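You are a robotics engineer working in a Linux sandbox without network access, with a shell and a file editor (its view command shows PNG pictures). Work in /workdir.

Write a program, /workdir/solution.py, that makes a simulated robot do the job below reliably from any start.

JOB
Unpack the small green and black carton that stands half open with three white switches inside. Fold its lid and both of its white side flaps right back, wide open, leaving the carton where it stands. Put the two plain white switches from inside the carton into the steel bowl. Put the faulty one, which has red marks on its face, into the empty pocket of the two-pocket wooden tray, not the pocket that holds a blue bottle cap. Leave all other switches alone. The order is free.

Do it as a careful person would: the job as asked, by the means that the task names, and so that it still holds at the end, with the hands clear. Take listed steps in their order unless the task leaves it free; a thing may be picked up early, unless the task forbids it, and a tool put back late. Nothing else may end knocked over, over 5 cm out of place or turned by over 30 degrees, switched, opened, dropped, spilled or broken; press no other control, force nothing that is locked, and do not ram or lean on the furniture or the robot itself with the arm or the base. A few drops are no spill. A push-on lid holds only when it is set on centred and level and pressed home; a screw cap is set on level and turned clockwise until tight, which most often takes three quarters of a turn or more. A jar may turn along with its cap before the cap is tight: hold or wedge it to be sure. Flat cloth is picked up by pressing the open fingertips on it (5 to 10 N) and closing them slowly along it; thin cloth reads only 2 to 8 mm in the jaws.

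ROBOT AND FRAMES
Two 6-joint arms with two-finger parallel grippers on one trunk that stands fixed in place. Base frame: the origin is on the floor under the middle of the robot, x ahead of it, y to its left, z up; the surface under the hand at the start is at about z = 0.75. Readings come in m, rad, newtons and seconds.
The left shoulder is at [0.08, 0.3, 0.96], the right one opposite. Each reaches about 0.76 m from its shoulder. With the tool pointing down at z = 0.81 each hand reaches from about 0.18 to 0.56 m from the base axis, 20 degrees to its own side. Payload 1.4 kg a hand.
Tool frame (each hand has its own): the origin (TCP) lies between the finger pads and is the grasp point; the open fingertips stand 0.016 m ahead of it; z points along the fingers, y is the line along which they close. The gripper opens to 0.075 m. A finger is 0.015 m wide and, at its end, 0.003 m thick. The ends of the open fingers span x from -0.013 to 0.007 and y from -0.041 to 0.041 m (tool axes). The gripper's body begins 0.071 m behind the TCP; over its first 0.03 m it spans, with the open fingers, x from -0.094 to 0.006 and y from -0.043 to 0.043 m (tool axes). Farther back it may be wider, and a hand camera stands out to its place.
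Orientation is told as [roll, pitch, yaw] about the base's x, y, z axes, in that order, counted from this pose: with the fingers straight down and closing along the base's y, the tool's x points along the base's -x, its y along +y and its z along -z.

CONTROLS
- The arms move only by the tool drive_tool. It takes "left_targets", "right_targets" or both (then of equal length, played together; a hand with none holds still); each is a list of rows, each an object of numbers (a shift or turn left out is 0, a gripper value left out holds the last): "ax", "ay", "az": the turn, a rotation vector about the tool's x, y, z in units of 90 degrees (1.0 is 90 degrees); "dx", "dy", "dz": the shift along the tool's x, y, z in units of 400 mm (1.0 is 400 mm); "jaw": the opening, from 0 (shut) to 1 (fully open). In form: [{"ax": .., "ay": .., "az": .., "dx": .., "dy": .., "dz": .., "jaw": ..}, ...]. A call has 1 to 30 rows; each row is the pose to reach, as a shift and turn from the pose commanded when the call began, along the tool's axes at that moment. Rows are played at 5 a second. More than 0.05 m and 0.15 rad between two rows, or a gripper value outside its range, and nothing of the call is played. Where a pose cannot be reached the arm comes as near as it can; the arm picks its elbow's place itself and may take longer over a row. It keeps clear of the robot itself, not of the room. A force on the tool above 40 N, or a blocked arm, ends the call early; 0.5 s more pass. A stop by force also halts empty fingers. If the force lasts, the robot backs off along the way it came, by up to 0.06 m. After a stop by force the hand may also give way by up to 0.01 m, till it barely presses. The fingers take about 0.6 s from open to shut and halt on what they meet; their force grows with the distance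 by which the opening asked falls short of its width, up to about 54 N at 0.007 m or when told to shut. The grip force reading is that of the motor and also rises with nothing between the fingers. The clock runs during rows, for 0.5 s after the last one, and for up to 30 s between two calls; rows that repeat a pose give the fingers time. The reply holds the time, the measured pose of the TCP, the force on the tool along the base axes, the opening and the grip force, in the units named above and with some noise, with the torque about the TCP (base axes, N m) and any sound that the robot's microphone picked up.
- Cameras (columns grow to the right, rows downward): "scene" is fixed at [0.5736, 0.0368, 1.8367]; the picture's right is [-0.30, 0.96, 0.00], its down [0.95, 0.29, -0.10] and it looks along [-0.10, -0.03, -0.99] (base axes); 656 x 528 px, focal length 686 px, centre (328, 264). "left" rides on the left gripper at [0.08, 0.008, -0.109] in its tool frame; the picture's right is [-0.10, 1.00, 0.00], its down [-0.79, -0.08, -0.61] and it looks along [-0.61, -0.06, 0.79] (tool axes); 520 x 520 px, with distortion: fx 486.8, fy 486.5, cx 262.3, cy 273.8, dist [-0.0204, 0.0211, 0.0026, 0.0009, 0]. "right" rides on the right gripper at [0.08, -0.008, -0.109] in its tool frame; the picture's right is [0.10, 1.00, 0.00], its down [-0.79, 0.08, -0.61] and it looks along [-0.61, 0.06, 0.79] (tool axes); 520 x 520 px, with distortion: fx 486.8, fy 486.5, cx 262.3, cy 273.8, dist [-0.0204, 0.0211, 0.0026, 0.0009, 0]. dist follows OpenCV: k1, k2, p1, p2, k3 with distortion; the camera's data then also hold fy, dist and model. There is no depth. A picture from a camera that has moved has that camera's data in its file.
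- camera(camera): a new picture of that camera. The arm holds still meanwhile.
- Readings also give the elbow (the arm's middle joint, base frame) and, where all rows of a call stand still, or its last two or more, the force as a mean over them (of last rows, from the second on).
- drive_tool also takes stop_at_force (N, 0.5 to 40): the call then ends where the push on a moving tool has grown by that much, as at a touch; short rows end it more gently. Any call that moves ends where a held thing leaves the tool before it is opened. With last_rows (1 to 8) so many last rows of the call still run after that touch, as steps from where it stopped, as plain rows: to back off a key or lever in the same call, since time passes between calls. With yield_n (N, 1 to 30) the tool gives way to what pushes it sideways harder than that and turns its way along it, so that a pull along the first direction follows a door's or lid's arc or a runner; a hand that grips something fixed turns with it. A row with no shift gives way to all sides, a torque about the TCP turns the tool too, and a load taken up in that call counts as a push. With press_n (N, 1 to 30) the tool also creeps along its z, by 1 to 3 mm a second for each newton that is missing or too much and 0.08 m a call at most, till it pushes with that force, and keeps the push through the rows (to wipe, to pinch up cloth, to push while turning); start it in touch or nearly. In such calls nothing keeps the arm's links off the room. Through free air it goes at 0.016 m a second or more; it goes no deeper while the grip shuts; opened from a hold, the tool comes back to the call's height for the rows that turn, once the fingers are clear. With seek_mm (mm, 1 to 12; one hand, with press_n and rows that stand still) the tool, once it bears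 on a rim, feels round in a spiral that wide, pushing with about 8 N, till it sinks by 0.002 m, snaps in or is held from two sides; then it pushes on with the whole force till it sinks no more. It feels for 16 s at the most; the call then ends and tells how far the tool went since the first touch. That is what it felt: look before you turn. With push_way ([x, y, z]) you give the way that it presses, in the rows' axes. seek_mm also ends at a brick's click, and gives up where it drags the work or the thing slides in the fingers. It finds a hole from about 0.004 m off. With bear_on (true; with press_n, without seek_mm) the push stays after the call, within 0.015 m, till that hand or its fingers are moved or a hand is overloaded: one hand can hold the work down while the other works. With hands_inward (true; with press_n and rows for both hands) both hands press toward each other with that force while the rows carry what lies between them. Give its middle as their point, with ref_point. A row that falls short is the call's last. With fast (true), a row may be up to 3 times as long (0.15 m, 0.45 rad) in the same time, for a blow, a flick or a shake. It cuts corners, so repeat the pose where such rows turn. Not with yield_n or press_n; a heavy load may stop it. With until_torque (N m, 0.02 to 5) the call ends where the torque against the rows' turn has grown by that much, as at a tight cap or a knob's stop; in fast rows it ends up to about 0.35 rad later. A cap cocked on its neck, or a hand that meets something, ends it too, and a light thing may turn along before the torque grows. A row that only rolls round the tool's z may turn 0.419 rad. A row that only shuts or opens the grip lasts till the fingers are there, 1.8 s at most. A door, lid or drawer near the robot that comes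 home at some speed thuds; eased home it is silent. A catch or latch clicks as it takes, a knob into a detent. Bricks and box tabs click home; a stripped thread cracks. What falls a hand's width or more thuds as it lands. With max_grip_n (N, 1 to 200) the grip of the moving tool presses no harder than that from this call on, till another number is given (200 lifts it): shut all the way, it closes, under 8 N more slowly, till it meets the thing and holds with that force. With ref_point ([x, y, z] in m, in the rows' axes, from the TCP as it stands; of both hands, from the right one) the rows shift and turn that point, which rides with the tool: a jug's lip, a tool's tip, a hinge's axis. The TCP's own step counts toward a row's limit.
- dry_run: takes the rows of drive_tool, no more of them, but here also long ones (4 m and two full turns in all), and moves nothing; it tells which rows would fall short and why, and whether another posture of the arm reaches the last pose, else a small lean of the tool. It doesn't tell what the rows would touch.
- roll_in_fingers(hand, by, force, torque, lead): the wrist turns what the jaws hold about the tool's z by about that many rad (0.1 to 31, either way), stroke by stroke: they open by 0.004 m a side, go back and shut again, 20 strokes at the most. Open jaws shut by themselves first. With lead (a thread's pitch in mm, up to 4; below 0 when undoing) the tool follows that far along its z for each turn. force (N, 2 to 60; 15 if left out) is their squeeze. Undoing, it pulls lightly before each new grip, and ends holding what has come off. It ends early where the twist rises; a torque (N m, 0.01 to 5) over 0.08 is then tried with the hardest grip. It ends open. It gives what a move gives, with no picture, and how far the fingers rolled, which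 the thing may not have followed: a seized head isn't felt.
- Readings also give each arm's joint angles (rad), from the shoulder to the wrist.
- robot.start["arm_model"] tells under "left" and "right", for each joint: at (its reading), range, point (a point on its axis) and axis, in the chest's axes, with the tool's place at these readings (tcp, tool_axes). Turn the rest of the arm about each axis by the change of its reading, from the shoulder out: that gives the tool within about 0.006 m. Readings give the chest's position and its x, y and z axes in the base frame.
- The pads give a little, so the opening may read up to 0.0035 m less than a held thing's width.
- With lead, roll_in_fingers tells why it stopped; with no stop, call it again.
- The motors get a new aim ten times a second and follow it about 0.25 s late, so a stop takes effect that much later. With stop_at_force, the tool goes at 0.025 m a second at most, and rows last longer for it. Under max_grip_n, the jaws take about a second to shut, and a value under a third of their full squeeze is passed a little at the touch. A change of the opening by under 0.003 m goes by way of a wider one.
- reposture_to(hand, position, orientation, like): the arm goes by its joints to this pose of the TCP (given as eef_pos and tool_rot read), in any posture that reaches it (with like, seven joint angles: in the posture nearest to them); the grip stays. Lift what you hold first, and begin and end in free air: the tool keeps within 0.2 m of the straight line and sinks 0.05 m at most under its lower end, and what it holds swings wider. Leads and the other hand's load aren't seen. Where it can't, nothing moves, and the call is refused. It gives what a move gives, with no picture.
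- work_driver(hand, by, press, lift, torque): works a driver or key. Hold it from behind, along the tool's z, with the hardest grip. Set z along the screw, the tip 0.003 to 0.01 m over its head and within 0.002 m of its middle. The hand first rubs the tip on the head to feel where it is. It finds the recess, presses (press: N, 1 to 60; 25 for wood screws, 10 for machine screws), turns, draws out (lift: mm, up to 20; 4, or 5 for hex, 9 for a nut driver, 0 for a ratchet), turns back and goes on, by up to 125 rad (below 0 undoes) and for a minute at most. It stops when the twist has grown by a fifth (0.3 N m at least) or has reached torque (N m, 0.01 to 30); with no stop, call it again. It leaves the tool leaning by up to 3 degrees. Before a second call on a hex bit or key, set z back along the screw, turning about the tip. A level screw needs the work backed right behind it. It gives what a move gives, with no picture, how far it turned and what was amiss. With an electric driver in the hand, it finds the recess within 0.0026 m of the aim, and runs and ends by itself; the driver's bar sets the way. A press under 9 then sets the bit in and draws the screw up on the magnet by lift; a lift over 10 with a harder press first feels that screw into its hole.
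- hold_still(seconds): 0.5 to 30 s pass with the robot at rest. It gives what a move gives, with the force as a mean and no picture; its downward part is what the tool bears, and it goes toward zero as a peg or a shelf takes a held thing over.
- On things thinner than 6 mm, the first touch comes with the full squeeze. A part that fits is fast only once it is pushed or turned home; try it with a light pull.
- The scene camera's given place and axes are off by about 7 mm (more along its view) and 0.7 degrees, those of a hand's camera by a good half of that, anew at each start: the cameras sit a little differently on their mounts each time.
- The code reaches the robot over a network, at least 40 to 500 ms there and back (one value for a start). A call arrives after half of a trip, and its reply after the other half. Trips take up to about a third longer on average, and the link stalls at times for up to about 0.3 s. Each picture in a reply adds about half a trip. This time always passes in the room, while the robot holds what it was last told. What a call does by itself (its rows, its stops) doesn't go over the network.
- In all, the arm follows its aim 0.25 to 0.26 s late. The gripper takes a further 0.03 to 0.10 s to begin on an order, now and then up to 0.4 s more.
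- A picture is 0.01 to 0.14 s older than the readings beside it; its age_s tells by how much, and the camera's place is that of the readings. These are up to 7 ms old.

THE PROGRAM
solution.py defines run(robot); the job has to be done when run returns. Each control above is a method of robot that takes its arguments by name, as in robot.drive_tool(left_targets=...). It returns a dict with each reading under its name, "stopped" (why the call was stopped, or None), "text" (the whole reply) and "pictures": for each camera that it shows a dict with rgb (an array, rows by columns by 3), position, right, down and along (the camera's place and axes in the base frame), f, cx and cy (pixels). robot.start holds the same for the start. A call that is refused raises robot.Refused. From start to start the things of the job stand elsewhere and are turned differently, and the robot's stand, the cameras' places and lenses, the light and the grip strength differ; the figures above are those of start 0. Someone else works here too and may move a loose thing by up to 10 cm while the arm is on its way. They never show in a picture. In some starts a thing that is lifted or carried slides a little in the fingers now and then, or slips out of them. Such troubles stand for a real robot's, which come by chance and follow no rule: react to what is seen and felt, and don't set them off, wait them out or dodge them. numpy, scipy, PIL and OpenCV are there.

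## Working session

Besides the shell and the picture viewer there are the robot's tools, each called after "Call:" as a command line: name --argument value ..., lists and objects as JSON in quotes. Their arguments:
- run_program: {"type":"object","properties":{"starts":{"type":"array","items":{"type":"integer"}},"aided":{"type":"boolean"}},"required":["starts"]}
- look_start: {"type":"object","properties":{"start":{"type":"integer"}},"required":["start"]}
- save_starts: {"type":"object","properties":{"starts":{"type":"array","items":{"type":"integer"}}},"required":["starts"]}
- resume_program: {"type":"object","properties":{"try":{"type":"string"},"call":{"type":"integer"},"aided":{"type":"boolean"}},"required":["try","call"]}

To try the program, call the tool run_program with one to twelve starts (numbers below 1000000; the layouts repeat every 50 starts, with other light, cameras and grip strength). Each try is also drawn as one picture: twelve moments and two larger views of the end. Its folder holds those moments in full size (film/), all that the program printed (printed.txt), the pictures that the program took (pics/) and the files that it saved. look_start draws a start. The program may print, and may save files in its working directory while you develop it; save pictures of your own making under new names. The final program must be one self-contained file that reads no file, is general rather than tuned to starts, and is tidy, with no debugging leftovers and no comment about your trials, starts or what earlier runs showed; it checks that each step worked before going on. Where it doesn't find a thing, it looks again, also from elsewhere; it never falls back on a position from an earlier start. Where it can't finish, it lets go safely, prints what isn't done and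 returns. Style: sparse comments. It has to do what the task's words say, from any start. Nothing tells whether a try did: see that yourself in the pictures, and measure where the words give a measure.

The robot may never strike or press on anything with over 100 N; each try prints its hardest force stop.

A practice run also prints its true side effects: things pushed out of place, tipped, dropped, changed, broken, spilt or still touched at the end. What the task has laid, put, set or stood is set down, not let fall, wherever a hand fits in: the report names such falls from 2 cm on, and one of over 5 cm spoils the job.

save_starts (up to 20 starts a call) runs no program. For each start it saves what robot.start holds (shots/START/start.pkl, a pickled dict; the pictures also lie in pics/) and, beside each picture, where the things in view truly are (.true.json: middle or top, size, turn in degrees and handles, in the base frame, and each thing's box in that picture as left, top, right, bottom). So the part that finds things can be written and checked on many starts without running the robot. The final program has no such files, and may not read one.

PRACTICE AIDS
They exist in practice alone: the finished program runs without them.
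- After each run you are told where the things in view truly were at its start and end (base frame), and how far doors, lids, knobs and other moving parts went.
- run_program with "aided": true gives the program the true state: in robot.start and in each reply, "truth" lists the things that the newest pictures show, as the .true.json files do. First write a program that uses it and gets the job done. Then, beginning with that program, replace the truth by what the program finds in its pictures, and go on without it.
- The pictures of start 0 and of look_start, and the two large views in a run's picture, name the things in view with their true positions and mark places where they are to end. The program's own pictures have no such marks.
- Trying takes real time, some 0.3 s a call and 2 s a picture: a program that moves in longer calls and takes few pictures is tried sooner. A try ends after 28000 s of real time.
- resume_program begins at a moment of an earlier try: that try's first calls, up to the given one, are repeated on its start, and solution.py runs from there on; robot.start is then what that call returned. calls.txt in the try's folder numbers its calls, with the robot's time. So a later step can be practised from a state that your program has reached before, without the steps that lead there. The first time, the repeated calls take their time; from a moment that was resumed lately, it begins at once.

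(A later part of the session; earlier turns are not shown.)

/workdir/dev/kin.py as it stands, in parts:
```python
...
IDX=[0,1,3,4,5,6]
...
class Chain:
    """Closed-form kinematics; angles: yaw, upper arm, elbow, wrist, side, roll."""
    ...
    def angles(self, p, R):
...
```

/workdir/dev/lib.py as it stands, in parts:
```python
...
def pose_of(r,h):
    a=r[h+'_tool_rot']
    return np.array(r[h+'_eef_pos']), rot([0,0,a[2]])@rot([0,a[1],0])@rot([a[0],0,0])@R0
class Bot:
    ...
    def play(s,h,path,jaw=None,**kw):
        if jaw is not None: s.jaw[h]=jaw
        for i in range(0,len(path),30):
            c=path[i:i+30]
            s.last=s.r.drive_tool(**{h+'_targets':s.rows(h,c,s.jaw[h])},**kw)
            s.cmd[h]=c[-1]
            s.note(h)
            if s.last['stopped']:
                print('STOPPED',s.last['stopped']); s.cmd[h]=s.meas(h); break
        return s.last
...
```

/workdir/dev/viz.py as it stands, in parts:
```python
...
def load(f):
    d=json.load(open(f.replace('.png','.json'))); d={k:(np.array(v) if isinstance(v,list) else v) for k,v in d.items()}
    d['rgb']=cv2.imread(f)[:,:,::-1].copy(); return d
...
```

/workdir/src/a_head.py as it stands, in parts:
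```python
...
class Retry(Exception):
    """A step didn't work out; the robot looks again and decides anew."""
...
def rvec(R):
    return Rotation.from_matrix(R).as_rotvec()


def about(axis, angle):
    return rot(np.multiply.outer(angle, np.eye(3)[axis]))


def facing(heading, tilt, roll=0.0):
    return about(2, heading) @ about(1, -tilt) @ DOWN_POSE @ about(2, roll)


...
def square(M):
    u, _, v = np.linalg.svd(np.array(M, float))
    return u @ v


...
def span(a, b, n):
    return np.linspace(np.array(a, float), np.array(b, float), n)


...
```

```bash
cd /workdir && cat dev/vis.py dev/t2.py dev/t4.py dev/t5.py dev/dbg.py dev/mont.py; cat solution.py; cat shots/0/pics/*scene*.true.json | head -c 5000
```

```text
import numpy as np, cv2
from kin import rot, rvec
TABLE=0.75
def rz(a): return rot([0,0,a])

class View:
    def __init__(self, pic):
        self.rgb = np.asarray(pic["rgb"])
        u, _, v = np.linalg.svd(np.array([pic["right"], pic["down"], pic["along"]]).T)
        self.p, self.R = np.array(pic["position"], float), u @ v
        self.f = np.array([pic["f"], pic.get("fy", pic["f"])])
        self.c = np.array([pic["cx"], pic["cy"]]) - 0.5
        self.dist = np.array(pic.get("dist", np.zeros(5)), float)
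        grey = self.rgb.astype(np.float32) @ np.float32([0.3, 0.5, 0.2])
        self.tone = cv2.GaussianBlur(np.log(grey + 0.4 * np.median(grey) + 8), (0, 0), 0.8)
        self.gx = cv2.Sobel(self.tone, cv2.CV_32F, 1, 0, scale=0.125)
        self.gy = cv2.Sobel(self.tone, cv2.CV_32F, 0, 1, scale=0.125)
        self.free = np.zeros(grey.shape, np.float32)
        self.free[3:-3, 3:-3] = 1
        self.maps = {}

    def project(self, P, pose=None):
        p, R = pose or (self.p, self.R)
        Q = (np.asarray(P) - p) @ R
        z = np.maximum(Q[..., 2], 1e-3)
        x, y = np.clip(Q[..., 0] / z, -4, 4), np.clip(Q[..., 1] / z, -4, 4)
        k1, k2, p1, p2 = self.dist[:4]
        r = np.minimum(x * x + y * y, 1.0)
        g = 1 + k1 * r + k2 * r * r
        u = x * g + 2 * p1 * x * y + p2 * (r + 2 * x * x)
        v = y * g + p1 * (r + 2 * y * y) + 2 * p2 * x * y
        return np.stack([u, v], -1) * self.f + self.c

    def cover(self, P, grow):
        hull = cv2.convexHull(np.clip(self.project(P), -2000, 2000).astype(np.int32))
        cv2.fillConvexPoly(self.free, hull, 0)
        cv2.polylines(self.free, [hull], True, 0, 2 * grow)

    def edge_map(self, k, signed, blur):
        key = (k % (24 if signed else 12), signed, blur)
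        if key not in self.maps:
            a = k * np.pi / 12
            e = edge(self.gx, self.gy, np.cos(a), np.sin(a), signed) * self.free
            e = cv2.dilate(e, np.ones((2 * blur - 1,) * 2, np.uint8))
            self.maps[key] = cv2.GaussianBlur(e, (0, 0), 0.8 * blur) + 0.2 * (1 - self.free)
        return self.maps[key]


def sample(img, uv):
    uv = np.asarray(uv, np.float32)
    flat = uv.reshape(-1, uv.shape[-2], 2)
    return cv2.remap(img, flat[..., 0], flat[..., 1], cv2.INTER_LINEAR).reshape(uv.shape[:-1] + img.shape[2:])


def edge(gx, gy, nx, ny, signed):
    across = gx * nx + gy * ny
    e = np.maximum(np.where(signed, across, np.abs(across)) - 1.5 * np.abs(gy * nx - gx * ny) - 0.004, 0)
    return (e / (e + 0.04)).astype(np.float32)


def hidden(P, eye, faces):
    d = eye - P
    out = np.zeros(len(P), bool)
    for q in faces:
        n = np.cross(q[2] - q[0], q[3] - q[1])
        n /= np.linalg.norm(n)
        gap = (q[0] - P) @ n
        t = gap / (d @ n + 1e-12)
        X = P + d * t[:, None]
        inside = np.array([(X - q[i - 1]) @ np.cross(n, q[i] - q[i - 1]) for i in range(len(q))]) > 0
        out |= (t > 0) & (t < 1) & (np.abs(gap) > 0.0022) & inside.all(0)
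    return out


def line(a, b, bright=(0, 0, 0)):
    return [np.array([a, b, bright], float)]


def outline(points, bright=0, closed=True):
    points = np.array(points, float)
    mid = points.mean(0)
    return [np.array([points[i - 1], points[i], bright * (mid - points[i])]) for i in range(0 if closed else 1, len(points))]


def rect(hx, hy, z, x=0.0):
    return np.array([(x - hx, -hy, z), (x + hx, -hy, z), (x + hx, hy, z), (x - hx, hy, z)])


def walls(hx, hy, z0, z1, x=0.0):
    lo, hi = rect(hx, hy, z0, x), rect(hx, hy, z1, x)
    return [np.array([lo[i - 1], lo[i], hi[i], hi[i - 1]]) for i in range(4)]


def put(s, edges, faces):
    R, t = rz(s[2]), np.array([s[0], s[1], TABLE])
    edges = np.array(edges) @ R.T
    edges[:, :2] += t
    return edges, [f @ R.T + t for f in faces]


def lid_point(a, r, y, off=0.0):
    return np.array([0.062 - r * np.cos(a) - off * np.sin(a), y, 0.066 + r * np.sin(a) - off * np.cos(a)])


def flap_point(a, side, r, x):
    return np.array([x, side * (0.099 - r * np.cos(a)), 0.063 + r * np.sin(a)])


def carton_leaves(s):
    lid = np.array([lid_point(s[3], r, y) for r, y in ((0, -.1), (.125, -.1), (.125, .1), (0, .1))])
    tuck = np.array([lid_point(s[3], .121, y, o) for o, y in ((0, -.096), (.025, -.096), (.025, .096), (0, .096))])
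    flaps = [np.array([flap_point(a, side, r, x) for r, x in ((0, -.0595), (.0695, -.027), (.0695, .057), (0, .0605))])
             for a, side in ((s[4], 1), (s[5], -1))]
    return [lid, tuck] + flaps


def carton_model(s):
    leaves = carton_leaves(s)
    edges = line((-.0625, -.1, .065), (-.0625, .1, .065), (1, 0, 0)) + line((-.0605, -.098, .065), (-.0605, .098, .065), (-1, 0, 0))
    edges += line((-.0625, -.0245, .064), (-.0625, -.0165, .002), (0, 1, 0))
    edges += outline(rect(.0625, .1, .001))
    for corner in rect(.0625, .1, 0.0):
        edges += line(corner, corner + (0, 0, .064))
    edges += outline(leaves[0]) + outline(leaves[1], closed=False) + outline(leaves[2]) + outline(leaves[3])
    return put(s, edges, leaves + walls(.0615, .099, 0, .065) + [rect(.0625, .1, .004)])


def switch_model(s, z=0.019):
    return put(s, outline(rect(.029, .0135, z), 1), [])


def join(*models):
    return np.concatenate([m[0] for m in models]), [f for m in models for f in m[1]]


class Marks:
    """Points along a model's edges that a camera at this pose sees."""
    def __init__(self, view, model, pose, spacing, margin=0, cover=()):
        edges, faces = model
        ends = np.clip(view.project(edges[:, :2], pose), -200, 850)
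        count = np.clip(np.linalg.norm(ends[:, 0] - ends[:, 1], axis=1) / spacing, 1, 60).astype(int)
        self.edge = np.repeat(np.arange(len(edges)), count)
        self.t = np.concatenate([(np.arange(n) + 0.5) / n for n in count])[:, None]
        P = self.points(edges)
        e = edges[self.edge]
        uv = view.project(P, pose)
        d = view.project(P + 0.01 * (e[:, 1] - e[:, 0]), pose) - uv
        n = np.c_[-d[:, 1], d[:, 0]] / (np.linalg.norm(d, axis=1)[:, None] + 1e-9)
        way = ((view.project(P + 0.01 * e[:, 2], pose) - uv) * n).sum(1)
        keep = ~hidden(P, pose[0], list(faces) + list(cover)) & ((P - pose[0]) @ pose[1][:, 2] > 0.03)
        if margin:
            keep &= ((uv > -margin) & (uv < np.array(view.free.shape[::-1]) + margin)).all(1)
        else:
            keep &= sample(view.free, uv) > 0.99
        self.edge, self.t, self.uv = self.edge[keep], self.t[keep], uv[keep]
        self.n = (n * np.where(way < 0, -1, 1)[:, None])[keep]
        self.signed = e[keep, 2].any(1)

    def points(self, edges):
        e = edges[self.edge]
        return e[:, 0] + (e[:, 1] - e[:, 0]) * self.t

    def sweep(self, view, reach, blur):
        """Mean edge response for every shift of the marks within reach pixels."""
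        total = np.zeros((2 * reach + 1,) * 2, np.float32)
        h, w = view.free.shape
        bins = np.round(np.arctan2(self.n[:, 1], self.n[:, 0]) * 12 / np.pi).astype(int)
        for (u, v), k, signed in zip(np.round(self.uv).astype(int) - reach, bins, self.signed):
            u0, v0, u1, v1 = max(u, 0), max(v, 0), min(u + 2 * reach + 1, w), min(v + 2 * reach + 1, h)
            if u1 > u0 and v1 > v0:
                total[v0 - v:v1 - v, u0 - u:u1 - u] += view.edge_map(k, bool(signed), blur)[v0:v1, u0:u1] - 0.2
        return total / max(len(bins), 1) + 0.2


def refine(view, build, x, prior, sigma, widths, spacing=6, cover=()):
    """Fits the parameters of build(x) -> (model, camera pose) to the picture's edges."""
    x, sigma = np.array(x, float), np.array(sigma, float)
    loose = np.flatnonzero(sigma > 0)
    for width in widths:
        model, pose = build(x)
        marks = Marks(view, model, pose, spacing, cover=cover)
        if len(marks.uv) < 6:
            return x, 0.0, marks, None
        steps = np.arange(-width, width + 0.01, 0.5)
        uv = marks.uv[:, None] + steps[:, None] * marks.n[:, None]
        e = edge(sample(view.gx, uv), sample(view.gy, uv), marks.n[:, :1], marks.n[:, 1:], marks.signed[:, None])
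        e *= sample(view.free, uv)
        peak = (e >= np.roll(e, 1, 1)) & (e >= np.roll(e, -1, 1))
        peak[:, [0, -1]] = False
        best = (e * peak * np.exp(-0.7 * (steps / width) ** 2)).argmax(1)
        weight, gap = (e * peak)[np.arange(len(e)), best], steps[best]
        J = []
        for i in loose:
            moved, seen_from = build(x + 1e-4 * np.eye(len(x))[i])
            J.append(((view.project(marks.points(moved[0]), seen_from) - marks.uv) * marks.n).sum(1) * 1e4)
        J, step = np.array(J).T, np.zeros(len(loose))
        for _ in range(5):
            w = 0.3 * weight / (1 + ((gap - J @ step) / (0.3 * width)) ** 2) / max(1, width / 3) ** 2
            H = (J.T * w) @ J + np.diag(sigma[loose] ** -2)
            step = np.linalg.solve(H, (J.T * w) @ gap + (prior - x)[loose] / sigma[loose] ** 2)
        x[loose] += step
    marks.hit = (np.abs(gap - J @ step) < 1.6) * np.minimum(weight / 0.3, 1)
    spread = np.zeros(len(x))
    spread[loose] = np.sqrt(np.diag(np.linalg.inv(H)))
    return x, marks.hit.mean(), marks, spread


def finger_hulls(width):
    out = []
    for s in (1, -1):
        pts = [(x, s * (width / 2 + t), z) for x, z, thick in FINGER for t in (0, thick)]
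        out.append(np.array(pts))
    return out + [np.array([(x, y, z) for x in (-.094, .008) for y in (-.07, .07) for z in (-.06, -.075)])]
FINGER = [(.007, .016, .003), (-.005, .016, .003), (.007, -.06, .028), (-.053, -.038, .03), (-.093, -.058, .04)]

def draw(view, marks, scale=1):
    im = cv2.resize((view.rgb * (0.6 + 0.4 * view.free[..., None])).astype('u1'), None, fx=scale, fy=scale, interpolation=cv2.INTER_CUBIC)
    for m in marks:
        for uv, h in zip(m.uv, getattr(m, 'hit', np.zeros(len(m.uv)))):
            cv2.circle(im, tuple(np.round(((uv + .5) * scale - .5) * 8).astype(int)), 10, (0, 120, 255) if h > 0.5 else (255, 0, 0), -1, cv2.LINE_AA, 3)
    return im
def sheet(ims, cols, name):
    h = max(i.shape[0] for i in ims); w = max(i.shape[1] for i in ims)
    W = np.zeros((h * ((len(ims) + cols - 1) // cols), w * cols, 3), 'u1')
    for k, i in enumerate(ims): W[k // cols * h:k // cols * h + i.shape[0], k % cols * w:k % cols * w + i.shape[1]] = i
    cv2.imwrite(name, W[:, :, ::-1])
import sys,time; sys.path.insert(0,'/workdir/dev')
import pickle,cv2,numpy as np
from vis import *; from lib import pose_of
def truth_state(T):
    g=lambda n:[t for t in T if t['name']==n]
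    lid=g('small pale green carton lid')[0]; fl=g('small pale green carton left flap')[0]; fr=g('small pale green carton right flap')[0]
    a,b=np.array(fl['pivot']),np.array(fr['pivot']); yaw=np.arctan2(-(a-b)[0],(a-b)[1]); c=(a+b)/2
    sw=[[*t['centre'][:2],np.radians(t['yaw'])] for t in T if t['name'] in('piano switch','red-crossed returned switch')]
    return np.array([c[0],c[1],yaw,*np.radians([lid['now'],fl['now'],fr['now']])]),sw
def calib(V,tcp,model):
    def pose(x):
        Q=rot(x[3:6]); return tcp+x[:3]+Q@(V.p-tcp),Q@V.R
    cands=[]
    for roll in np.radians([-6,-3,0,3,6]):
        for d in (-0.012,0,0.012):
            x=np.r_[V.R[:,2]*d,V.R[:,2]*roll]
            m=Marks(V,model,pose(x),12,margin=20); S=m.sweep(V,60,3)
            v,u=np.unravel_index(S.argmax(),S.shape); cands.append((S.max(),x,u-60,v-60))
    cands.sort(key=lambda c:-c[0]); res=[]
    for s,x,u,v in cands[:3]:
        p,R=pose(x); Q=rot(R@np.array([v,-u,0])/V.f[0]*0.9)
        Rt=Q@rot(x[3:]); x=np.r_[p-tcp-Rt@(V.p-tcp),rvec(Rt)]
        res.append(refine(V,lambda x:(model,pose(x)),x,np.zeros(6),[.008]*3+[.06]*3,[12,10,8,6,4,3,3,2.5]))
    return max(res,key=lambda r:r[1])
def view_of(l):
    V=View(l[3]); p,R=pose_of(l[2],l[1])
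    for H in finger_hulls(l[2][l[1]+'_grip_width']): V.cover(p+H@R.T,14)
    return V,p,R
if __name__=='__main__':
    L=[l for l in pickle.load(open('runs/007_start0/log.pkl','rb')) if l[0]=='cam'][10:]
    ims=[]
    for l in L:
        if l[1]=='scene': continue
        t0=time.time(); V,p,R=view_of(l); s,sw=truth_state(l[4])
        x,sc,m,sp=calib(V,p,join(carton_model(s),*[switch_model(w) for w in sw]))
        print(l[1],p.round(2),'t',(x[:3]*1e3).round(1),'r',np.degrees(x[3:]).round(1),'tool',np.degrees(R.T@x[3:]).round(1),(R.T@x[:3]*1e3).round(1),round(sc,2),len(m.uv),(sp[:3]*1e3).round(1),round(time.time()-t0,1))
        ims.append(draw(V,[m]))
    sheet([ims[i] for i in (0,1,2,4,6,12,13,21)],4,'view/a.png')
import sys; sys.path.insert(0,'dev')
from t2 import *
from scipy.optimize import least_squares
def fmodel(g,w):
    E=[]
    for s in (1,-1):
        P=lambda x,t,z:(x,s*(w/2+t),z)
        o=(0,s,0)
        E+=line(P(.007,g[0],.015),P(.007,g[1],g[2]),o)+line(P(.007,g[1],g[2]),P(.007,g[3],-.048),o)
        E+=line(P(g[4],0,.015),P(g[5],0,-.02),(0,-s,0))
    return np.array(E),[]
def toolview(l):
    V=View(l[3]); p,R=pose_of(l[2],l[1]); V.p=R.T@(V.p-p); V.R=R.T@V.R; return V
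def fit(V,w,g):
    M=fmodel(g,w); m=Marks(V,M,(V.p,V.R),6); S=m.sweep(V,30,3); v,u=np.unravel_index(S.argmax(),S.shape)
    x=-V.R@np.array([u-30,v-30,0])*0.135/V.f[0]
    return refine(V,lambda x:(M,(V.p+x,V.R)),x,np.zeros(3),[.004]*3,[12,10,8,6,4,3,3],4)
if __name__=='__main__':
  D=[]
  for s in (3,8,21,1):
    L=[l for l in pickle.load(open(f'runs/008_start{s}/log.pkl','rb')) if l[0]=='cam']
    D+=[(toolview(l),l[2][l[1]+'_grip_width']) for l in L[:4]]
  g=np.array([.003,.008,-.015,.024,-.005,-.037])
  for it in range(5):
    X=[fit(V,w,g) for V,w in D]
    G=[refine(V,lambda y:(fmodel(y[3:],w),(V.p+y[:3],V.R)),np.r_[x[0],g],np.r_[x[0],g],[.002]*3+[.0003,.003,.01,.005,.001,.01],[8,6,4,3],4)[0][3:] for (V,w),x in zip(D,X)]
    g=np.median(G,0); print((g*1e3).round(1),np.mean([x[1] for x in X]).round(2),(np.mean([x[0] for x in X],0)*1e3).round(1))
  for (V,w),x in zip(D,X): print(w,(x[0]*1e3).round(1),round(x[1],2))
  sheet([draw(D[i][0],[X[i][2]])[150:] for i in (0,1,6,7)],4,'view/a.png')
  Y=[]
  for s in range(50):
    d=pickle.load(open(f'shots/{s}/start.pkl','rb'))
    for h in('left','right'):
        x=fit(toolview((0,h,d,d['pictures'][h])),d[h+'_grip_width'],g); Y.append([*x[0]*1e3,x[1]])
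  Y=np.array(Y); k=Y[:,3]>0.6; print(k.sum(),Y[k].mean(0).round(2),Y[k].std(0).round(2))
import sys,time,glob; sys.path.insert(0,'dev')
from dbg import *
for f in sorted(glob.glob('src/[abc]_*.py')): exec(open(f).read())
for s in map(int,sys.argv[1:]):
    d,T=shot(s); V=View(d['pictures']['scene']); o=f'{s:2}'
    for k,fn in (('carton',find_carton),('tray',find_tray),('bowl',find_bowl),('cup',find_cup)):
        t0=time.time(); f=fn(V,None)
        if f is None: o+=f' | {k} none'; continue
        e=f.x-T[k]; e[2]=(e[2]+np.pi)%(2*np.pi)-np.pi
        o+=f' | {k} {f.score:.2f} {(e[:2]*1e3).round().astype(int)} {np.degrees(e[2:]).round().astype(int) if k in("carton","tray") else ""} {time.time()-t0:.0f}s'
    print(o,flush=True)
import numpy as np, cv2, pickle, json
def draw(view, marks, scale=1, box=None):
    im = cv2.resize((view.rgb * (0.6 + 0.4 * view.free[..., None])).astype('u1'), None, fx=scale, fy=scale, interpolation=cv2.INTER_CUBIC)
    for m in marks:
        for uv, h in zip(m.uv, m.hit):
            cv2.circle(im, tuple(np.round(((uv + .5) * scale - .5) * 8).astype(int)), 9, (0, 120, 255) if h > 0.5 else (255, 0, 0), -1, cv2.LINE_AA, 3)
    return im
def sheet(ims, cols, name):
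    h = max(i.shape[0] for i in ims); w = max(i.shape[1] for i in ims)
    W = np.zeros((h * ((len(ims) + cols - 1) // cols), w * cols, 3), 'u1')
    for k, i in enumerate(ims): W[k // cols * h:k // cols * h + i.shape[0], k % cols * w:k % cols * w + i.shape[1]] = i
    cv2.imwrite(name, W[:, :, ::-1])
def things(T):
    g=lambda n:[t for t in T if t['name']==n]; o={}
    try:
        lid=g('small pale green carton lid')[0]; fl=g('small pale green carton left flap')[0]; fr=g('small pale green carton right flap')[0]
        a,b=np.array(fl['pivot']),np.array(fr['pivot']); yaw=np.arctan2(-(a-b)[0],(a-b)[1]); c=(a+b)/2
        o['carton']=np.array([c[0],c[1],yaw,*np.radians([lid['now'],fl['now'],fr['now']])])
    except IndexError: pass
    for k,n in (('bowl','steel bowl'),('cup','plastic cup')):
        if g(n): o[k]=np.array([*g(n)[0]['centre'][:2],0])
    if g('divided wooden tray'): t=g('divided wooden tray')[0]; o['tray']=np.array([*t['centre'][:2],np.radians((t['yaw']+360)%360-180)])
    o['sw']=[t for t in T if t['name'] in('piano switch','red-crossed returned switch')]
    return o
def shot(s):
    return pickle.load(open(f'/workdir/shots/{s}/start.pkl','rb')),things(json.load(open(f'/workdir/shots/{s}/pics/000_scene.true.json'))['things'])
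import sys
from PIL import Image
out=sys.argv[1]; cols=int(sys.argv[2]); sc=float(sys.argv[3]); fs=sys.argv[4:]
ims=[Image.open(f).convert('RGB') for f in fs]
ims=[i.resize((int(i.width*sc),int(i.height*sc)),Image.LANCZOS) for i in ims]
w=max(i.width for i in ims);h=max(i.height for i in ims)
W=Image.new('RGB',(w*cols,h*((len(ims)+cols-1)//cols)))
for k,i in enumerate(ims): W.paste(i,((k%cols)*w,(k//cols)*h))
W.save(out)
import sys; sys.path.insert(0,'/workdir/dev')
from lib import *
def run(robot):
    try: go(robot)
    finally: pickle.dump(LOG,open('log.pkl','wb'))
def go(robot):
    b=Bot(robot); b.note=lambda h:LOG.append((h,b.cmd[h],{k:v for k,v in b.last.items() if k not in('pictures','truth')}))
    H=np.array(th(robot.start,'small pale green carton lid')[0]['pivot']); c=H-[0.062,0,0.816]
    bowl=np.array(th(robot.start,'steel bowl')[0]['centre']); tray=np.array(th(robot.start,'divided wooden tray')[0]['centre'])
    def best(h,p,yaw,t0,roll=0):
        for t in range(t0,80,3):
            if b.C[h].reaches(np.array(p),ori(t,yaw,roll),0.01): return ori(t,yaw,roll)
    for h,s in (('left',1),('right',-1)):
        b.move(h,b.cmd[h][0]+[0,0,0.07])
        b.jmove(h,[0.40,s*0.40,1.08],ori(70,s*15),jaw=1.0,hold=2); b.cam(h)
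        b.jmove(h,[0.40,s*0.40,1.08],ori(70,s*15),jaw=0.4,hold=4); b.cam(h)
        b.jmove(h,[0.27,s*0.40,1.0],ori(15,s*20),jaw=1.0)
    b.cam('scene')
    for h,s,o in (('left',1,bowl),('right',-1,tray)):
        for p,yaw in ((c+[-0.12,s*0.06,0.98],-s*15),(c+[-0.06,s*0.03,0.92],0),(c+[-0.12,s*0.1,0.98],-s*30),([o[0]-0.07,o[1],0.95],0),([o[0]-0.03,o[1],0.9],0)):
            b.jmove(h,p,best(h,p,yaw,15)); b.cam(h)
        b.jmove(h,[0.27,s*0.40,1.0],ori(15,s*20),jaw=1.0)
{"time_s": 0.0, "things": [{"name": "small pale green carton lid", "centre": [0.566, 0.015, 0.885], "handles": [[0.564, 0.015, 0.941]], "moves": "turns", "axis": [0.0, 1.0, 0.0], "pivot": [0.572, 0.015, 0.816], "now": 86.1, "shut_open": [0.0, 170.0], "box": [236, 290, 382, 354]}, {"name": "small pale green carton left flap", "centre": [0.517, 0.1, 0.842], "handles": [[0.522, 0.085, 0.876]], "moves": "turns", "axis": [-1.0, 0.0, 0.0], "pivot": [0.51, 0.114, 0.813], "now": 64.9, "shut_open": [0.0, 175.0], "box": [362, 276, 397, 332]}, {"name": "small pale green carton right flap", "centre": [0.517, -0.07, 0.842], "handles": [[0.522, -0.055, 0.876]], "moves": "turns", "axis": [1.0, 0.0, 0.0], "pivot": [0.51, -0.084, 0.813], "now": 64.9, "shut_open": [0.0, 175.0], "box": [253, 237, 281, 297]}, {"name": "red-crossed returned switch", "centre": [0.51, 0.015, 0.76], "size": [0.058, 0.027, 0.017], "yaw": 180.0, "tilt": 0, "foot_top_z": [0.752, 0.769], "box": [309, 276, 335, 314]}, {"name": "divided wooden tray near part", "top": [0.514, -0.245, 0.755], "size": [0.083, 0.083], "yaw": -180.0}, {"name": "piano switch", "centre": [0.51, 0.065, 0.76], "size": [0.058, 0.027, 0.017], "yaw": 180.0, "tilt": 0, "foot_top_z": [0.752, 0.769], "box": [339, 286, 366, 324]}, {"name": "steel bowl", "centre": [0.635, 0.283, 0.773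], "size": [0.12, 0.117, 0.046], "yaw": 0.0, "tilt": 0, "foot_top_z": [0.75, 0.796], "box": [427, 387, 507, 469]}, {"name": "piano switch", "centre": [0.51, -0.035, 0.76], "size": [0.058, 0.027, 0.017], "yaw": 180.0, "tilt": 0, "foot_top_z": [0.752, 0.769], "box": [278, 266, 305, 305]}, {"name": "plastic cup", "centre": [0.39, 0.245, 0.788], "size": [0.064, 0.062, 0.075], "yaw": -180.0, "tilt": 0, "foot_top_z": [0.75, 0.825], "box": [464, 242, 510, 285]}, {"name": "blue bottle cap", "centre": [0.422, -0.245, 0.763], "size": [0.035, 0.034, 0.016], "yaw": -180.0, "tilt": 0, "foot_top_z": [0.755, 0.771], "box": [172, 184, 195, 207]}, {"name": "divided wooden tray", "centre": [0.47, -0.245, 0.777], "size": [0.19, 0.103, 0.055], "yaw": -180.0, "tilt": 0, "foot_top_z": [0.75, 0.805], "box": [116, 154, 224, 290]}, {"name": "kitchen scale", "centre": [0.45, 0.475, 0.759], "size": [0.17, 0.22, 0.018], "yaw": -180.0, "tilt": 0, "foot_top_z": [0.75, 0.768], "box": [534, 299, 656, 418]}, {"name": "yellow duster", "centre": [0.575, -0.454, 0.757], "corners": [[0.653, -0.554, 0.751], [0.681, -0.378, 0.751], [0.46, -0.36, 0.753], [0.469, -0.536, 0.751]], "top_z": 0.78, "own_corners": [[0.681, -0.378, 0.751], [0.46, -0.36, 0.753], [0.469, -0.536, 0.751], [0.653, -0.554, 0.751]], "lies_open": 0.67, "box": [0, 170, 107, 324]}, {"name": "piano switch rocker", "centre": [0.51, 0.065, 0.771], "handles": [[0.502, 0.065, 0.773]], "moves": "turns", "axis": [0.0, -1.0, 0.0], "pivot": [0.51, 0.065, 0.769], "now": 0.0, "shut_open": [0.0, 10.0], "box": [345, 296, 359, 315]}, {"name": "piano switch rocker", "centre": [0.51, -0.035, 0.771], "handles": [[0.502, -0.035, 0.773]], "moves": "turns", "axis": [0.0, -1.0, 0.0], "pivot": [0.51, -0.035, 0.769], "now": 0.0, "shut_open": [0.0, 10.0], "box": [284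, 277, 298, 295]}, {"name": "piano switch rocker", "centre": [0.51, 0.015, 0.771], "handles": [[0.502, 0.015, 0.773]], "moves": "turns", "axis": [0.0, -1.0, 0.0], "pivot": [0.51, 0.015, 0.769], "now": 0.0, "shut_open": [0.0, 10.0], "box": [315, 287, 329, 305]}]}
```

View /workdir/start0/pics/000_scene.png

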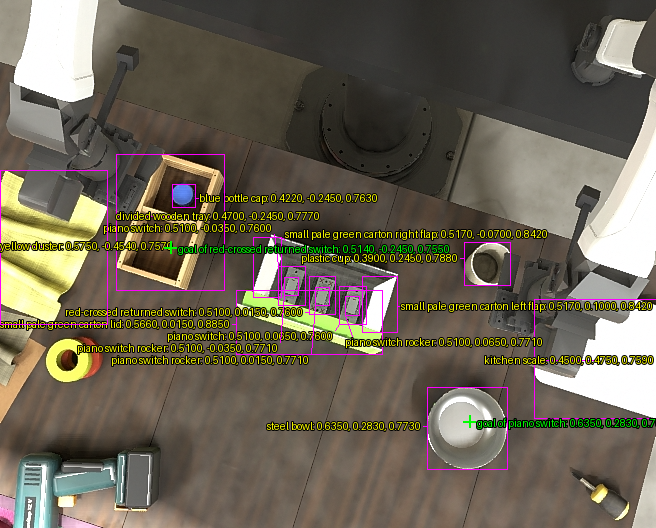

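```bash
cd /workdir && cat > /tmp/c1.py <<'E'
import sys; sys.path.insert(0,'dev')
from lib import *; import json
zs=set()
for s in range(50):
    T=json.load(open(f'shots/{s}/pics/000_scene.true.json'))['things']
    zs.add(tuple([t['foot_top_z'][0] for t in T if t['name']=='steel bowl']))
print(zs)
for s in (0,3,8,21):
    d=pickle.load(open(f'shots/{s}/start.pkl','rb'))
    for h in('left','right'):
        C=Chain(d['arm_model'][h],np.array(d['chest position'])); print(s,h,np.round(C.links,4),C.wrist.round(4),C.base.round(4),C.shoulder.round(4),np.degrees(C.limits).round().tolist() if s==0 else '')
print(d['arm_model']['left']); print([k for k in d])
for s in (3,8):
  d=pickle.load(open(f'shots/{s}/start.pkl','rb'))
  L=[l for l in pickle.load(open(f'runs/008_start{s}/log.pkl','rb')) if l[0]=='left']
  C=Chain(d['arm_model']['left'],np.array(d['chest position']))
  for h,cmd,r in L:
    q=C.angles(*pose_of(r,h))[0]; j=np.array(r[h+'_joint angles'])[IDX]
    print(np.degrees(q).round(1),np.degrees(q-j*np.array([1,-1,1,1,1,1])).round(2),np.degrees(q-C.angles(*cmd)[0]).round(2))
E
python3 /tmp/c1.py
```

```text
{(0.75,)}
0 left [0.264  0.2522 0.0741] [-0.044   0.     -0.1663] [0.0599 0.3   ] [0.02 0.96] [[-173.0, 148.0], [-28.0, 178.0], [-12.0, 161.0], [-74.0, 102.0], [-88.0, 88.0], [-118.0, 118.0]]
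0 right [0.2639 0.2523 0.074 ] [-0.044   0.     -0.1664] [ 0.0599 -0.3   ] [0.02 0.96] [[-148.0, 173.0], [-28.0, 178.0], [-12.0, 161.0], [-74.0, 102.0], [-88.0, 88.0], [-118.0, 118.0]]
3 left [0.264  0.2522 0.074 ] [-0.044   0.     -0.1662] [0.06 0.3 ] [0.02 0.96] 
3 right [0.264  0.2522 0.074 ] [-0.0439 -0.     -0.1664] [ 0.06 -0.3 ] [0.02 0.96] 
8 left [0.264  0.2522 0.074 ] [-4.400e-02 -1.000e-04 -1.664e-01] [0.06   0.2998] [0.02   0.9599] 
8 right [0.2639 0.2523 0.0741] [-0.044  -0.     -0.1663] [ 0.06   -0.3002] [0.02   0.9599] 
21 left [0.264  0.2522 0.0739] [-0.044  -0.     -0.1664] [0.0598 0.3001] [0.02   0.9599] 
21 right [0.2639 0.2523 0.074 ] [-0.044   0.     -0.1663] [ 0.0598 -0.2999] [0.02   0.9599] 
{'at': [0.00593, 0.46757, 0.0, 1.6256, 1.05034, 1.5776, -0.00489], 'range': [[-2.58309, 3.01942], [-1.53589, 2.05949], [0.0, 0.0], [0.03491, 3.05433], [-1.53589, 1.53589], [0.03491, 3.10669], [-2.05949, 2.05949]], 'point': [[0.06, 0.3, -0.0409], [0.08, 0.2999, 0.0], [0.08, 0.2999, 0.0], [0.199, 0.2992, 0.2357], [0.4412, 0.2977, 0.1654], [0.4806, 0.2975, 0.0914], [0.441, 0.298, 0.0561]], 'axis': [[0.0, 0.0, -1.0], [0.0059, 1.0, 0.0], [0.0, 0.0, 0.0], [0.0059, 1.0, 0.0], [0.0059, 1.0, 0.0], [1.0, -0.0059, -0.0019], [0.0018, -0.0068, 1.0]], 'slides': [False, False, False, False, False, False, False], 'tcp': [0.3968, 0.2994, -0.0748], 'tool_axes': [[-0.9999, 0.0108, 0.0019], [0.0108, 0.9999, 0.0068], [-0.0018, 0.0068, -1.0]]}
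['stopped', 'text', 't', 'left_eef_pos', 'left_tool_rot', 'left_contact_force', 'left_ft_torque', 'left_grip_width', 'left_grasp_force', 'left_joint angles', 'left_elbow', 'right_eef_pos', 'right_tool_rot', 'right_contact_force', 'right_ft_torque', 'right_grip_width', 'right_grasp_force', 'right_joint angles', 'right_elbow', 'chest position', 'chest axes', 'pictures', 'arm_model']
[ 0.1 64.7 66.8 88.9  0.   0.2] [  0.24  90.03 -13.85  13.74 -90.01   0.47] [-0.   -0.85  0.08 -0.01  0.   -0.12]
[ 17.1 118.9 115.8  23.5  -1.8   0.8] [ 34.07  89.94 -13.84  13.82 -90.01   1.63] [-0.26 -0.09 -0.39  0.62  0.34  0.04]
[ 17.1 119.  115.9  23.   -1.8   0.8] [ 34.07  89.97 -13.86  13.75 -89.96   1.64] [-0.26 -0.06 -0.29  0.14  0.39  0.04]
[ 25.4 103.4  97.7  80.9  -1.5   5.1] [ 50.8   90.02 -13.76  13.66 -90.04  10.18] [-0.06  0.77  0.97 -0.08 -0.1  -0.22]
[-36.6  43.4  27.4  74.6  11.2 -18.2] [-73.05  89.83 -14.19  14.07 -89.95 -36.32] [ 0.29  0.11 -0.81  0.56 -0.51  0.37]
[-38.7  32.8  26.1  58.6  26.1 -29.6] [-77.52  89.96 -13.76  13.75 -89.96 -59.17] [ 0.22  1.14  0.95 -0.09 -0.27  0.2 ]
[-31.3  44.1  29.7  78.1   0.9  -1.4] [-62.75  90.08 -13.65  13.61 -90.07  -2.77] [-0.13  0.23  2.21 -1.27  0.31 -0.31]
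[-14.4  42.2  31.2  71.5   6.7 -12.3] [-28.81  90.08 -13.52  13.56 -90.05 -24.59] [ 0.14  0.35 -0.49  0.52 -0.56  0.4 ]
[-13.8  34.1  29.3  62.8   7.2 -11.7] [-27.6   90.06 -13.62  13.68 -90.   -23.35] [-0.08  0.79  0.79  0.24 -0.24 -0.09]
[ 25.8 102.4  96.5  80.7  -1.3   5.3] [ 51.48  90.04 -13.8   13.76 -90.09  10.55] [ 0.27 -0.24 -0.27 -0.28  0.13  0.04]
[-0.2 64.9 66.9 88.7  0.3  0.3] [ -0.53  90.   -13.74  13.77 -90.01   0.45] [ 0.06 -0.71  0.04  0.06  0.    0.06]
[ 17.2 118.7 115.6  23.3  -2.    0.8] [ 34.24  89.97 -13.76  13.71 -90.02   1.63] [-0.18 -0.37 -0.57  0.41  0.19  0.02]
[ 17.2 118.7 115.6  23.3  -2.1   0.9] [ 34.3   89.96 -13.71  13.67 -90.12   1.69] [-0.12 -0.38 -0.52  0.36  0.09  0.08]
[ 25.4 102.9  97.6  80.2  -1.6   5. ] [ 50.81  89.91 -13.8   13.71 -89.94  10.  ] [-0.08  0.26  0.85 -0.76 -0.22 -0.3 ]
[-31.2  45.4  29.3  79.7   6.8 -14.5] [-62.43  89.96 -13.98  13.92 -89.94 -28.96] [ 0.1   0.44 -0.02  0.1  -0.49  0.14]
[-33.4  37.3  31.7  61.1  20.1 -27.1] [-66.96  90.17 -13.59  13.62 -89.98 -54.2 ] [ 0.14  0.45 -0.65  0.61 -0.23  0.19]
[-26.1  41.9  23.4  88.   -1.2   3.6] [-52.24  90.04 -13.8   13.9  -90.08   7.05] [-0.07 -0.63 -0.25  0.03  0.26 -0.14]
[-9.4 35.6 31.8 39.9  6.9 -5.1] [-18.79  90.02 -13.77  13.77 -90.13 -10.36] [ 0.16  0.76  0.67 -0.2  -0.84  0.5 ]
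[-9.3 26.2 29.8 26.7  7.3 -4.8] [-18.59  90.05 -13.72  13.73 -90.01  -9.61] [-0.21  0.81  1.04 -0.27 -0.6  -0.21]
[ 25.1 101.9  96.   80.8  -1.1   5. ] [ 50.18  89.97 -13.77  13.8  -90.    10.01] [-0.42 -0.71 -0.72 -0.21  0.35 -0.3 ]
```

```bash
cd /workdir && cat > src/d_arm.py <<'E'
# ---------------------------------------------------------------- arms

FRICTION = rad([0.2, 0.55, 0.6, 0.35, 0.35, 0.25])
# Joint offsets, the shift between the scene camera's world and the robot's, and the shift of the hand camera.
ERROR_SIGMA = np.r_[rad([1.3, 1.3, 1.3, 1.5, 1.5, 3.0]), 0.015, 0.015, 0.002, 0.0015, 0.0015, 0.0015]


class Chain:
    """Closed-form kinematics over the angles yaw, upper arm, elbow, wrist, side and roll."""

    def __init__(self, model, chest):
        pt, axes = np.array(model["point"]) + chest, np.array(model["axis"])
        R, tcp = square(np.array(model["tool_axes"]).T), np.array(model["tcp"]) + chest
        wrist = pt[6] + axes[6] * ((pt[5] - pt[6]) @ axes[6])
        self.base = pt[0, :2]
        self.shoulder = np.array([np.linalg.norm(pt[1, :2] - self.base), pt[1, 2]])
        self.links = np.linalg.norm([pt[3] - pt[1], pt[4] - pt[3], wrist - pt[4]], axis=1)
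        self.wrist = R.T @ (wrist - tcp)
        q = self.angles(tcp, R)
        side = np.array([-np.sin(q[0]), np.cos(q[0]), 0])
        used = [0, 1, 3, 4, 5, 6]
        sign = np.sign((axes[used] * [UP, -side, side, side, np.cross(R[:, 2], side), R[:, 2]]).sum(1))
        room = np.array(model["range"])[used] - np.array(model["at"])[used, None]
        self.limits = np.sort(q[:, None] + sign[:, None] * room, axis=1)
        self.limits[2, 0] = rad(8)

    def angles(self, p, R):
        l1, l2, l3 = self.links
        w = p + R @ self.wrist
        d, a = w[..., :2] - self.base, R[..., 2]
        yaw = np.arctan2(d[..., 1], d[..., 0])
        c, s = np.cos(yaw), np.sin(yaw)
        side = np.arcsin(np.clip(a[..., 1] * c - a[..., 0] * s, -1, 1))
        pitch = np.arctan2(-a[..., 2], a[..., 0] * c + a[..., 1] * s)
        r = np.linalg.norm(d, axis=-1) - self.shoulder[0] - l3 * np.cos(pitch)
        z = w[..., 2] - self.shoulder[1] + l3 * np.sin(pitch)
        elbow = np.arccos(np.clip((r * r + z * z - l1 * l1 - l2 * l2) / (2 * l1 * l2), -1, 1))
        upper = np.arctan2(z, r) + np.arctan2(l2 * np.sin(elbow), l1 + l2 * np.cos(elbow))
        x0 = -np.stack([np.sin(pitch) * c, np.sin(pitch) * s, np.cos(pitch)], -1)
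        roll = np.arctan2((np.cross(x0, R[..., 0]) * a).sum(-1), (x0 * R[..., 0]).sum(-1))
        return np.stack([yaw, upper, elbow, pitch + upper - elbow, side, roll], -1)

    def joints(self, q):
        """Shoulder, elbow and the two points of the wrist."""
        slopes = np.cumsum(q[..., 1:4] * [1, -1, -1], -1)
        steps = np.stack([np.cos(slopes), np.sin(slopes)], -1) * self.links[:, None]
        r, z = np.moveaxis(self.shoulder + np.cumsum(np.insert(steps, 0, 0, axis=-2), -2), -1, 0)
        return np.stack([self.base[0] + r * np.cos(q[..., :1]), self.base[1] + r * np.sin(q[..., :1]), z], -1)

    def pose(self, q):
        yaw, upper, elbow, wrist, side, roll = np.moveaxis(q, -1, 0)
        R = about(2, yaw) @ about(1, wrist - upper + elbow - np.pi / 2) @ about(0, side) @ DOWN_POSE @ about(2, roll)
        return self.joints(q)[..., 3, :] - R @ self.wrist, R


class Arm:
    """Angles q are as the motors read them; poses are true ones, as far as the arm's errors are known."""

    def __init__(self, robot, name):
        self.robot, self.name, self.side = robot, name, 1 if name == "left" else -1
        self.chain = Chain(robot.start["arm_model"][name], np.array(robot.start["chest position"]))
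        self.error, self.doubt = np.zeros(12), np.diag(ERROR_SIGMA ** 2)
        self.read(robot.start)
        self.goal, self.lead, self.sent, self.opening = self.q, np.zeros(6), self.reading, JAW

    def read(self, reply):
        roll, pitch, yaw = reply[self.name + "_tool_rot"]
        R = about(2, yaw) @ about(1, pitch) @ about(0, roll) @ DOWN_POSE
        self.reading = np.array(reply[self.name + "_eef_pos"]), R
        self.q, self.width = self.chain.angles(*self.reading), reply[self.name + "_grip_width"]

    def pose(self, q=None, error=None):
        error = self.error if error is None else error
        p, R = self.chain.pose((self.q if q is None else q) + error[:6])
        return p + error[6:9], R

    def angles(self, p, R):
        return self.chain.angles(p - self.error[6:9], R) - self.error[:6]

    def room(self, q):
        """How far the angles are from the joints' limits and from the stretched arm."""
        return np.minimum(q - self.chain.limits[:, 0], self.chain.limits[:, 1] - q).min(-1)

    def send(self, qs, **options):
        p, R = self.chain.pose(qs)
        for i in range(0, len(qs), 30):
            p0, R0 = self.sent
            steps = np.c_[(p[i:i + 30] - p0) @ R0 / 0.4, rvec(R0.T @ R[i:i + 30]) / (np.pi / 2)].tolist()
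            rows = [dict(zip(("dx", "dy", "dz", "ax", "ay", "az"), step), jaw=float(self.opening / JAW)) for step in steps]
            reply = self.robot.drive_tool(**{self.name + "_targets": rows}, **options)
            self.read(reply)
            self.sent = p[i + len(rows) - 1], R[i + len(rows) - 1]
            if reply["stopped"]:
                self.goal, self.lead, self.sent = self.q, np.zeros(6), self.reading
                raise Retry(f"the {self.name} arm was stopped: {reply['stopped']}")

    def between(self, vias, pace):
        """Angles from via to via, in steps of at most pace metres."""
        path = [vias[0]]
        for a, b in zip(vias, vias[1:]):
            p, R = self.chain.pose(span(a, b, 9))
            turn = np.linalg.norm(rvec(np.swapaxes(R[:-1], 1, 2) @ R[1:]), axis=1).max()
            longest = max(np.linalg.norm(np.diff(p, axis=0), axis=1).max() / pace, turn / min(6 * pace, 0.11))
            path += list(span(a, b, int(8 * longest) + 2)[1:])
        return np.array(path)

    def follow(self, vias, pace=0.03):
        """Each joint is led by its friction in the way that it turns."""
        path = self.between([self.goal, *vias], pace)
        aims = []
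        for q, step in zip(path[1:], np.diff(path, axis=0)):
            self.lead = np.clip(self.lead + 4 * step, -FRICTION, FRICTION)
            aims.append(q + self.lead)
        self.goal = path[-1]
        self.send(np.array(aims + aims[-1:]))

    def miss(self):
        return np.linalg.norm(self.pose()[0] - self.pose(self.goal)[0])

    def settle(self, near=0.0015):
        for _ in range(3):
            if self.miss() < near:
                return
            short = self.goal - self.q
            way = np.sign(short) * (np.abs(short) > 0.0015)
            lead = way * np.clip(way * (self.lead + short), 0.6 * FRICTION, FRICTION + rad(1.2))
            self.lead = np.where(way != 0, lead, self.lead)
            self.send(np.array([self.goal + self.lead] * 2))

    def jaws(self, opening):
        self.opening = opening
        self.send(np.array([self.goal + self.lead] * 3))


E
cat > dev/build.sh <<'E'
#!/bin/bash
# build.sh [tail]: concatenates src parts (+ optional dev tail) into solution.py
cd /workdir
cat src/[a-z]_*.py $1 > solution.py
python3 -m py_compile solution.py && wc -l solution.py
E
chmod +x dev/build.sh
cat > dev/tail_fric.py <<'E'
import pickle
def run(robot):
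    rng=np.random.default_rng(int(robot.start['left_eef_pos'][0]*1e4)); D=[]
    for name in ('left','right'):
        a=Arm(robot,name); s=a.side
        send=a.send
        def logged(qs,**k):
            q0=a.q; send(qs,**k); D.append((name,tag,q0,a.goal,qs,a.q))
        a.send=logged; tag='up'
        p,R=a.pose(); a.follow([a.angles(p+0.12*UP,R)])
        for i in range(12):
            while True:
                p=np.array([rng.uniform(.45,.72),s*rng.uniform(.08,.3),rng.uniform(1.0,1.05)]); R=facing(rng.uniform(-.3,.3),rng.uniform(.3,.9),rng.uniform(-.5,.5))
                q=a.angles(p,R); p2=p+rng.normal(size=3)*rng.choice([.005,.03]); p2[2]=max(p2[2],.98); q2=a.angles(p2,R)
                if .1<a.room(q) and a.room(q2)>.1 and q[2]<1.1: break
            o=[]
            for qq,pace in ((q,.03),(q2,.01)):
                tag='move'; a.follow([qq],pace); m=a.miss(); tag='settle'; n=len(D); a.settle(); o+=[round(m*1e3,1),len(D)-n,round(a.miss()*1e3,1)]
            print(name,*o)
        a.follow([a.angles(np.array([.27,s*.4,1.0]),facing(s*.3,.26))])
    pickle.dump(D,open('log.pkl','wb'))
E
dev/build.sh dev/tail_fric.py
```

```text
595 solution.py
```

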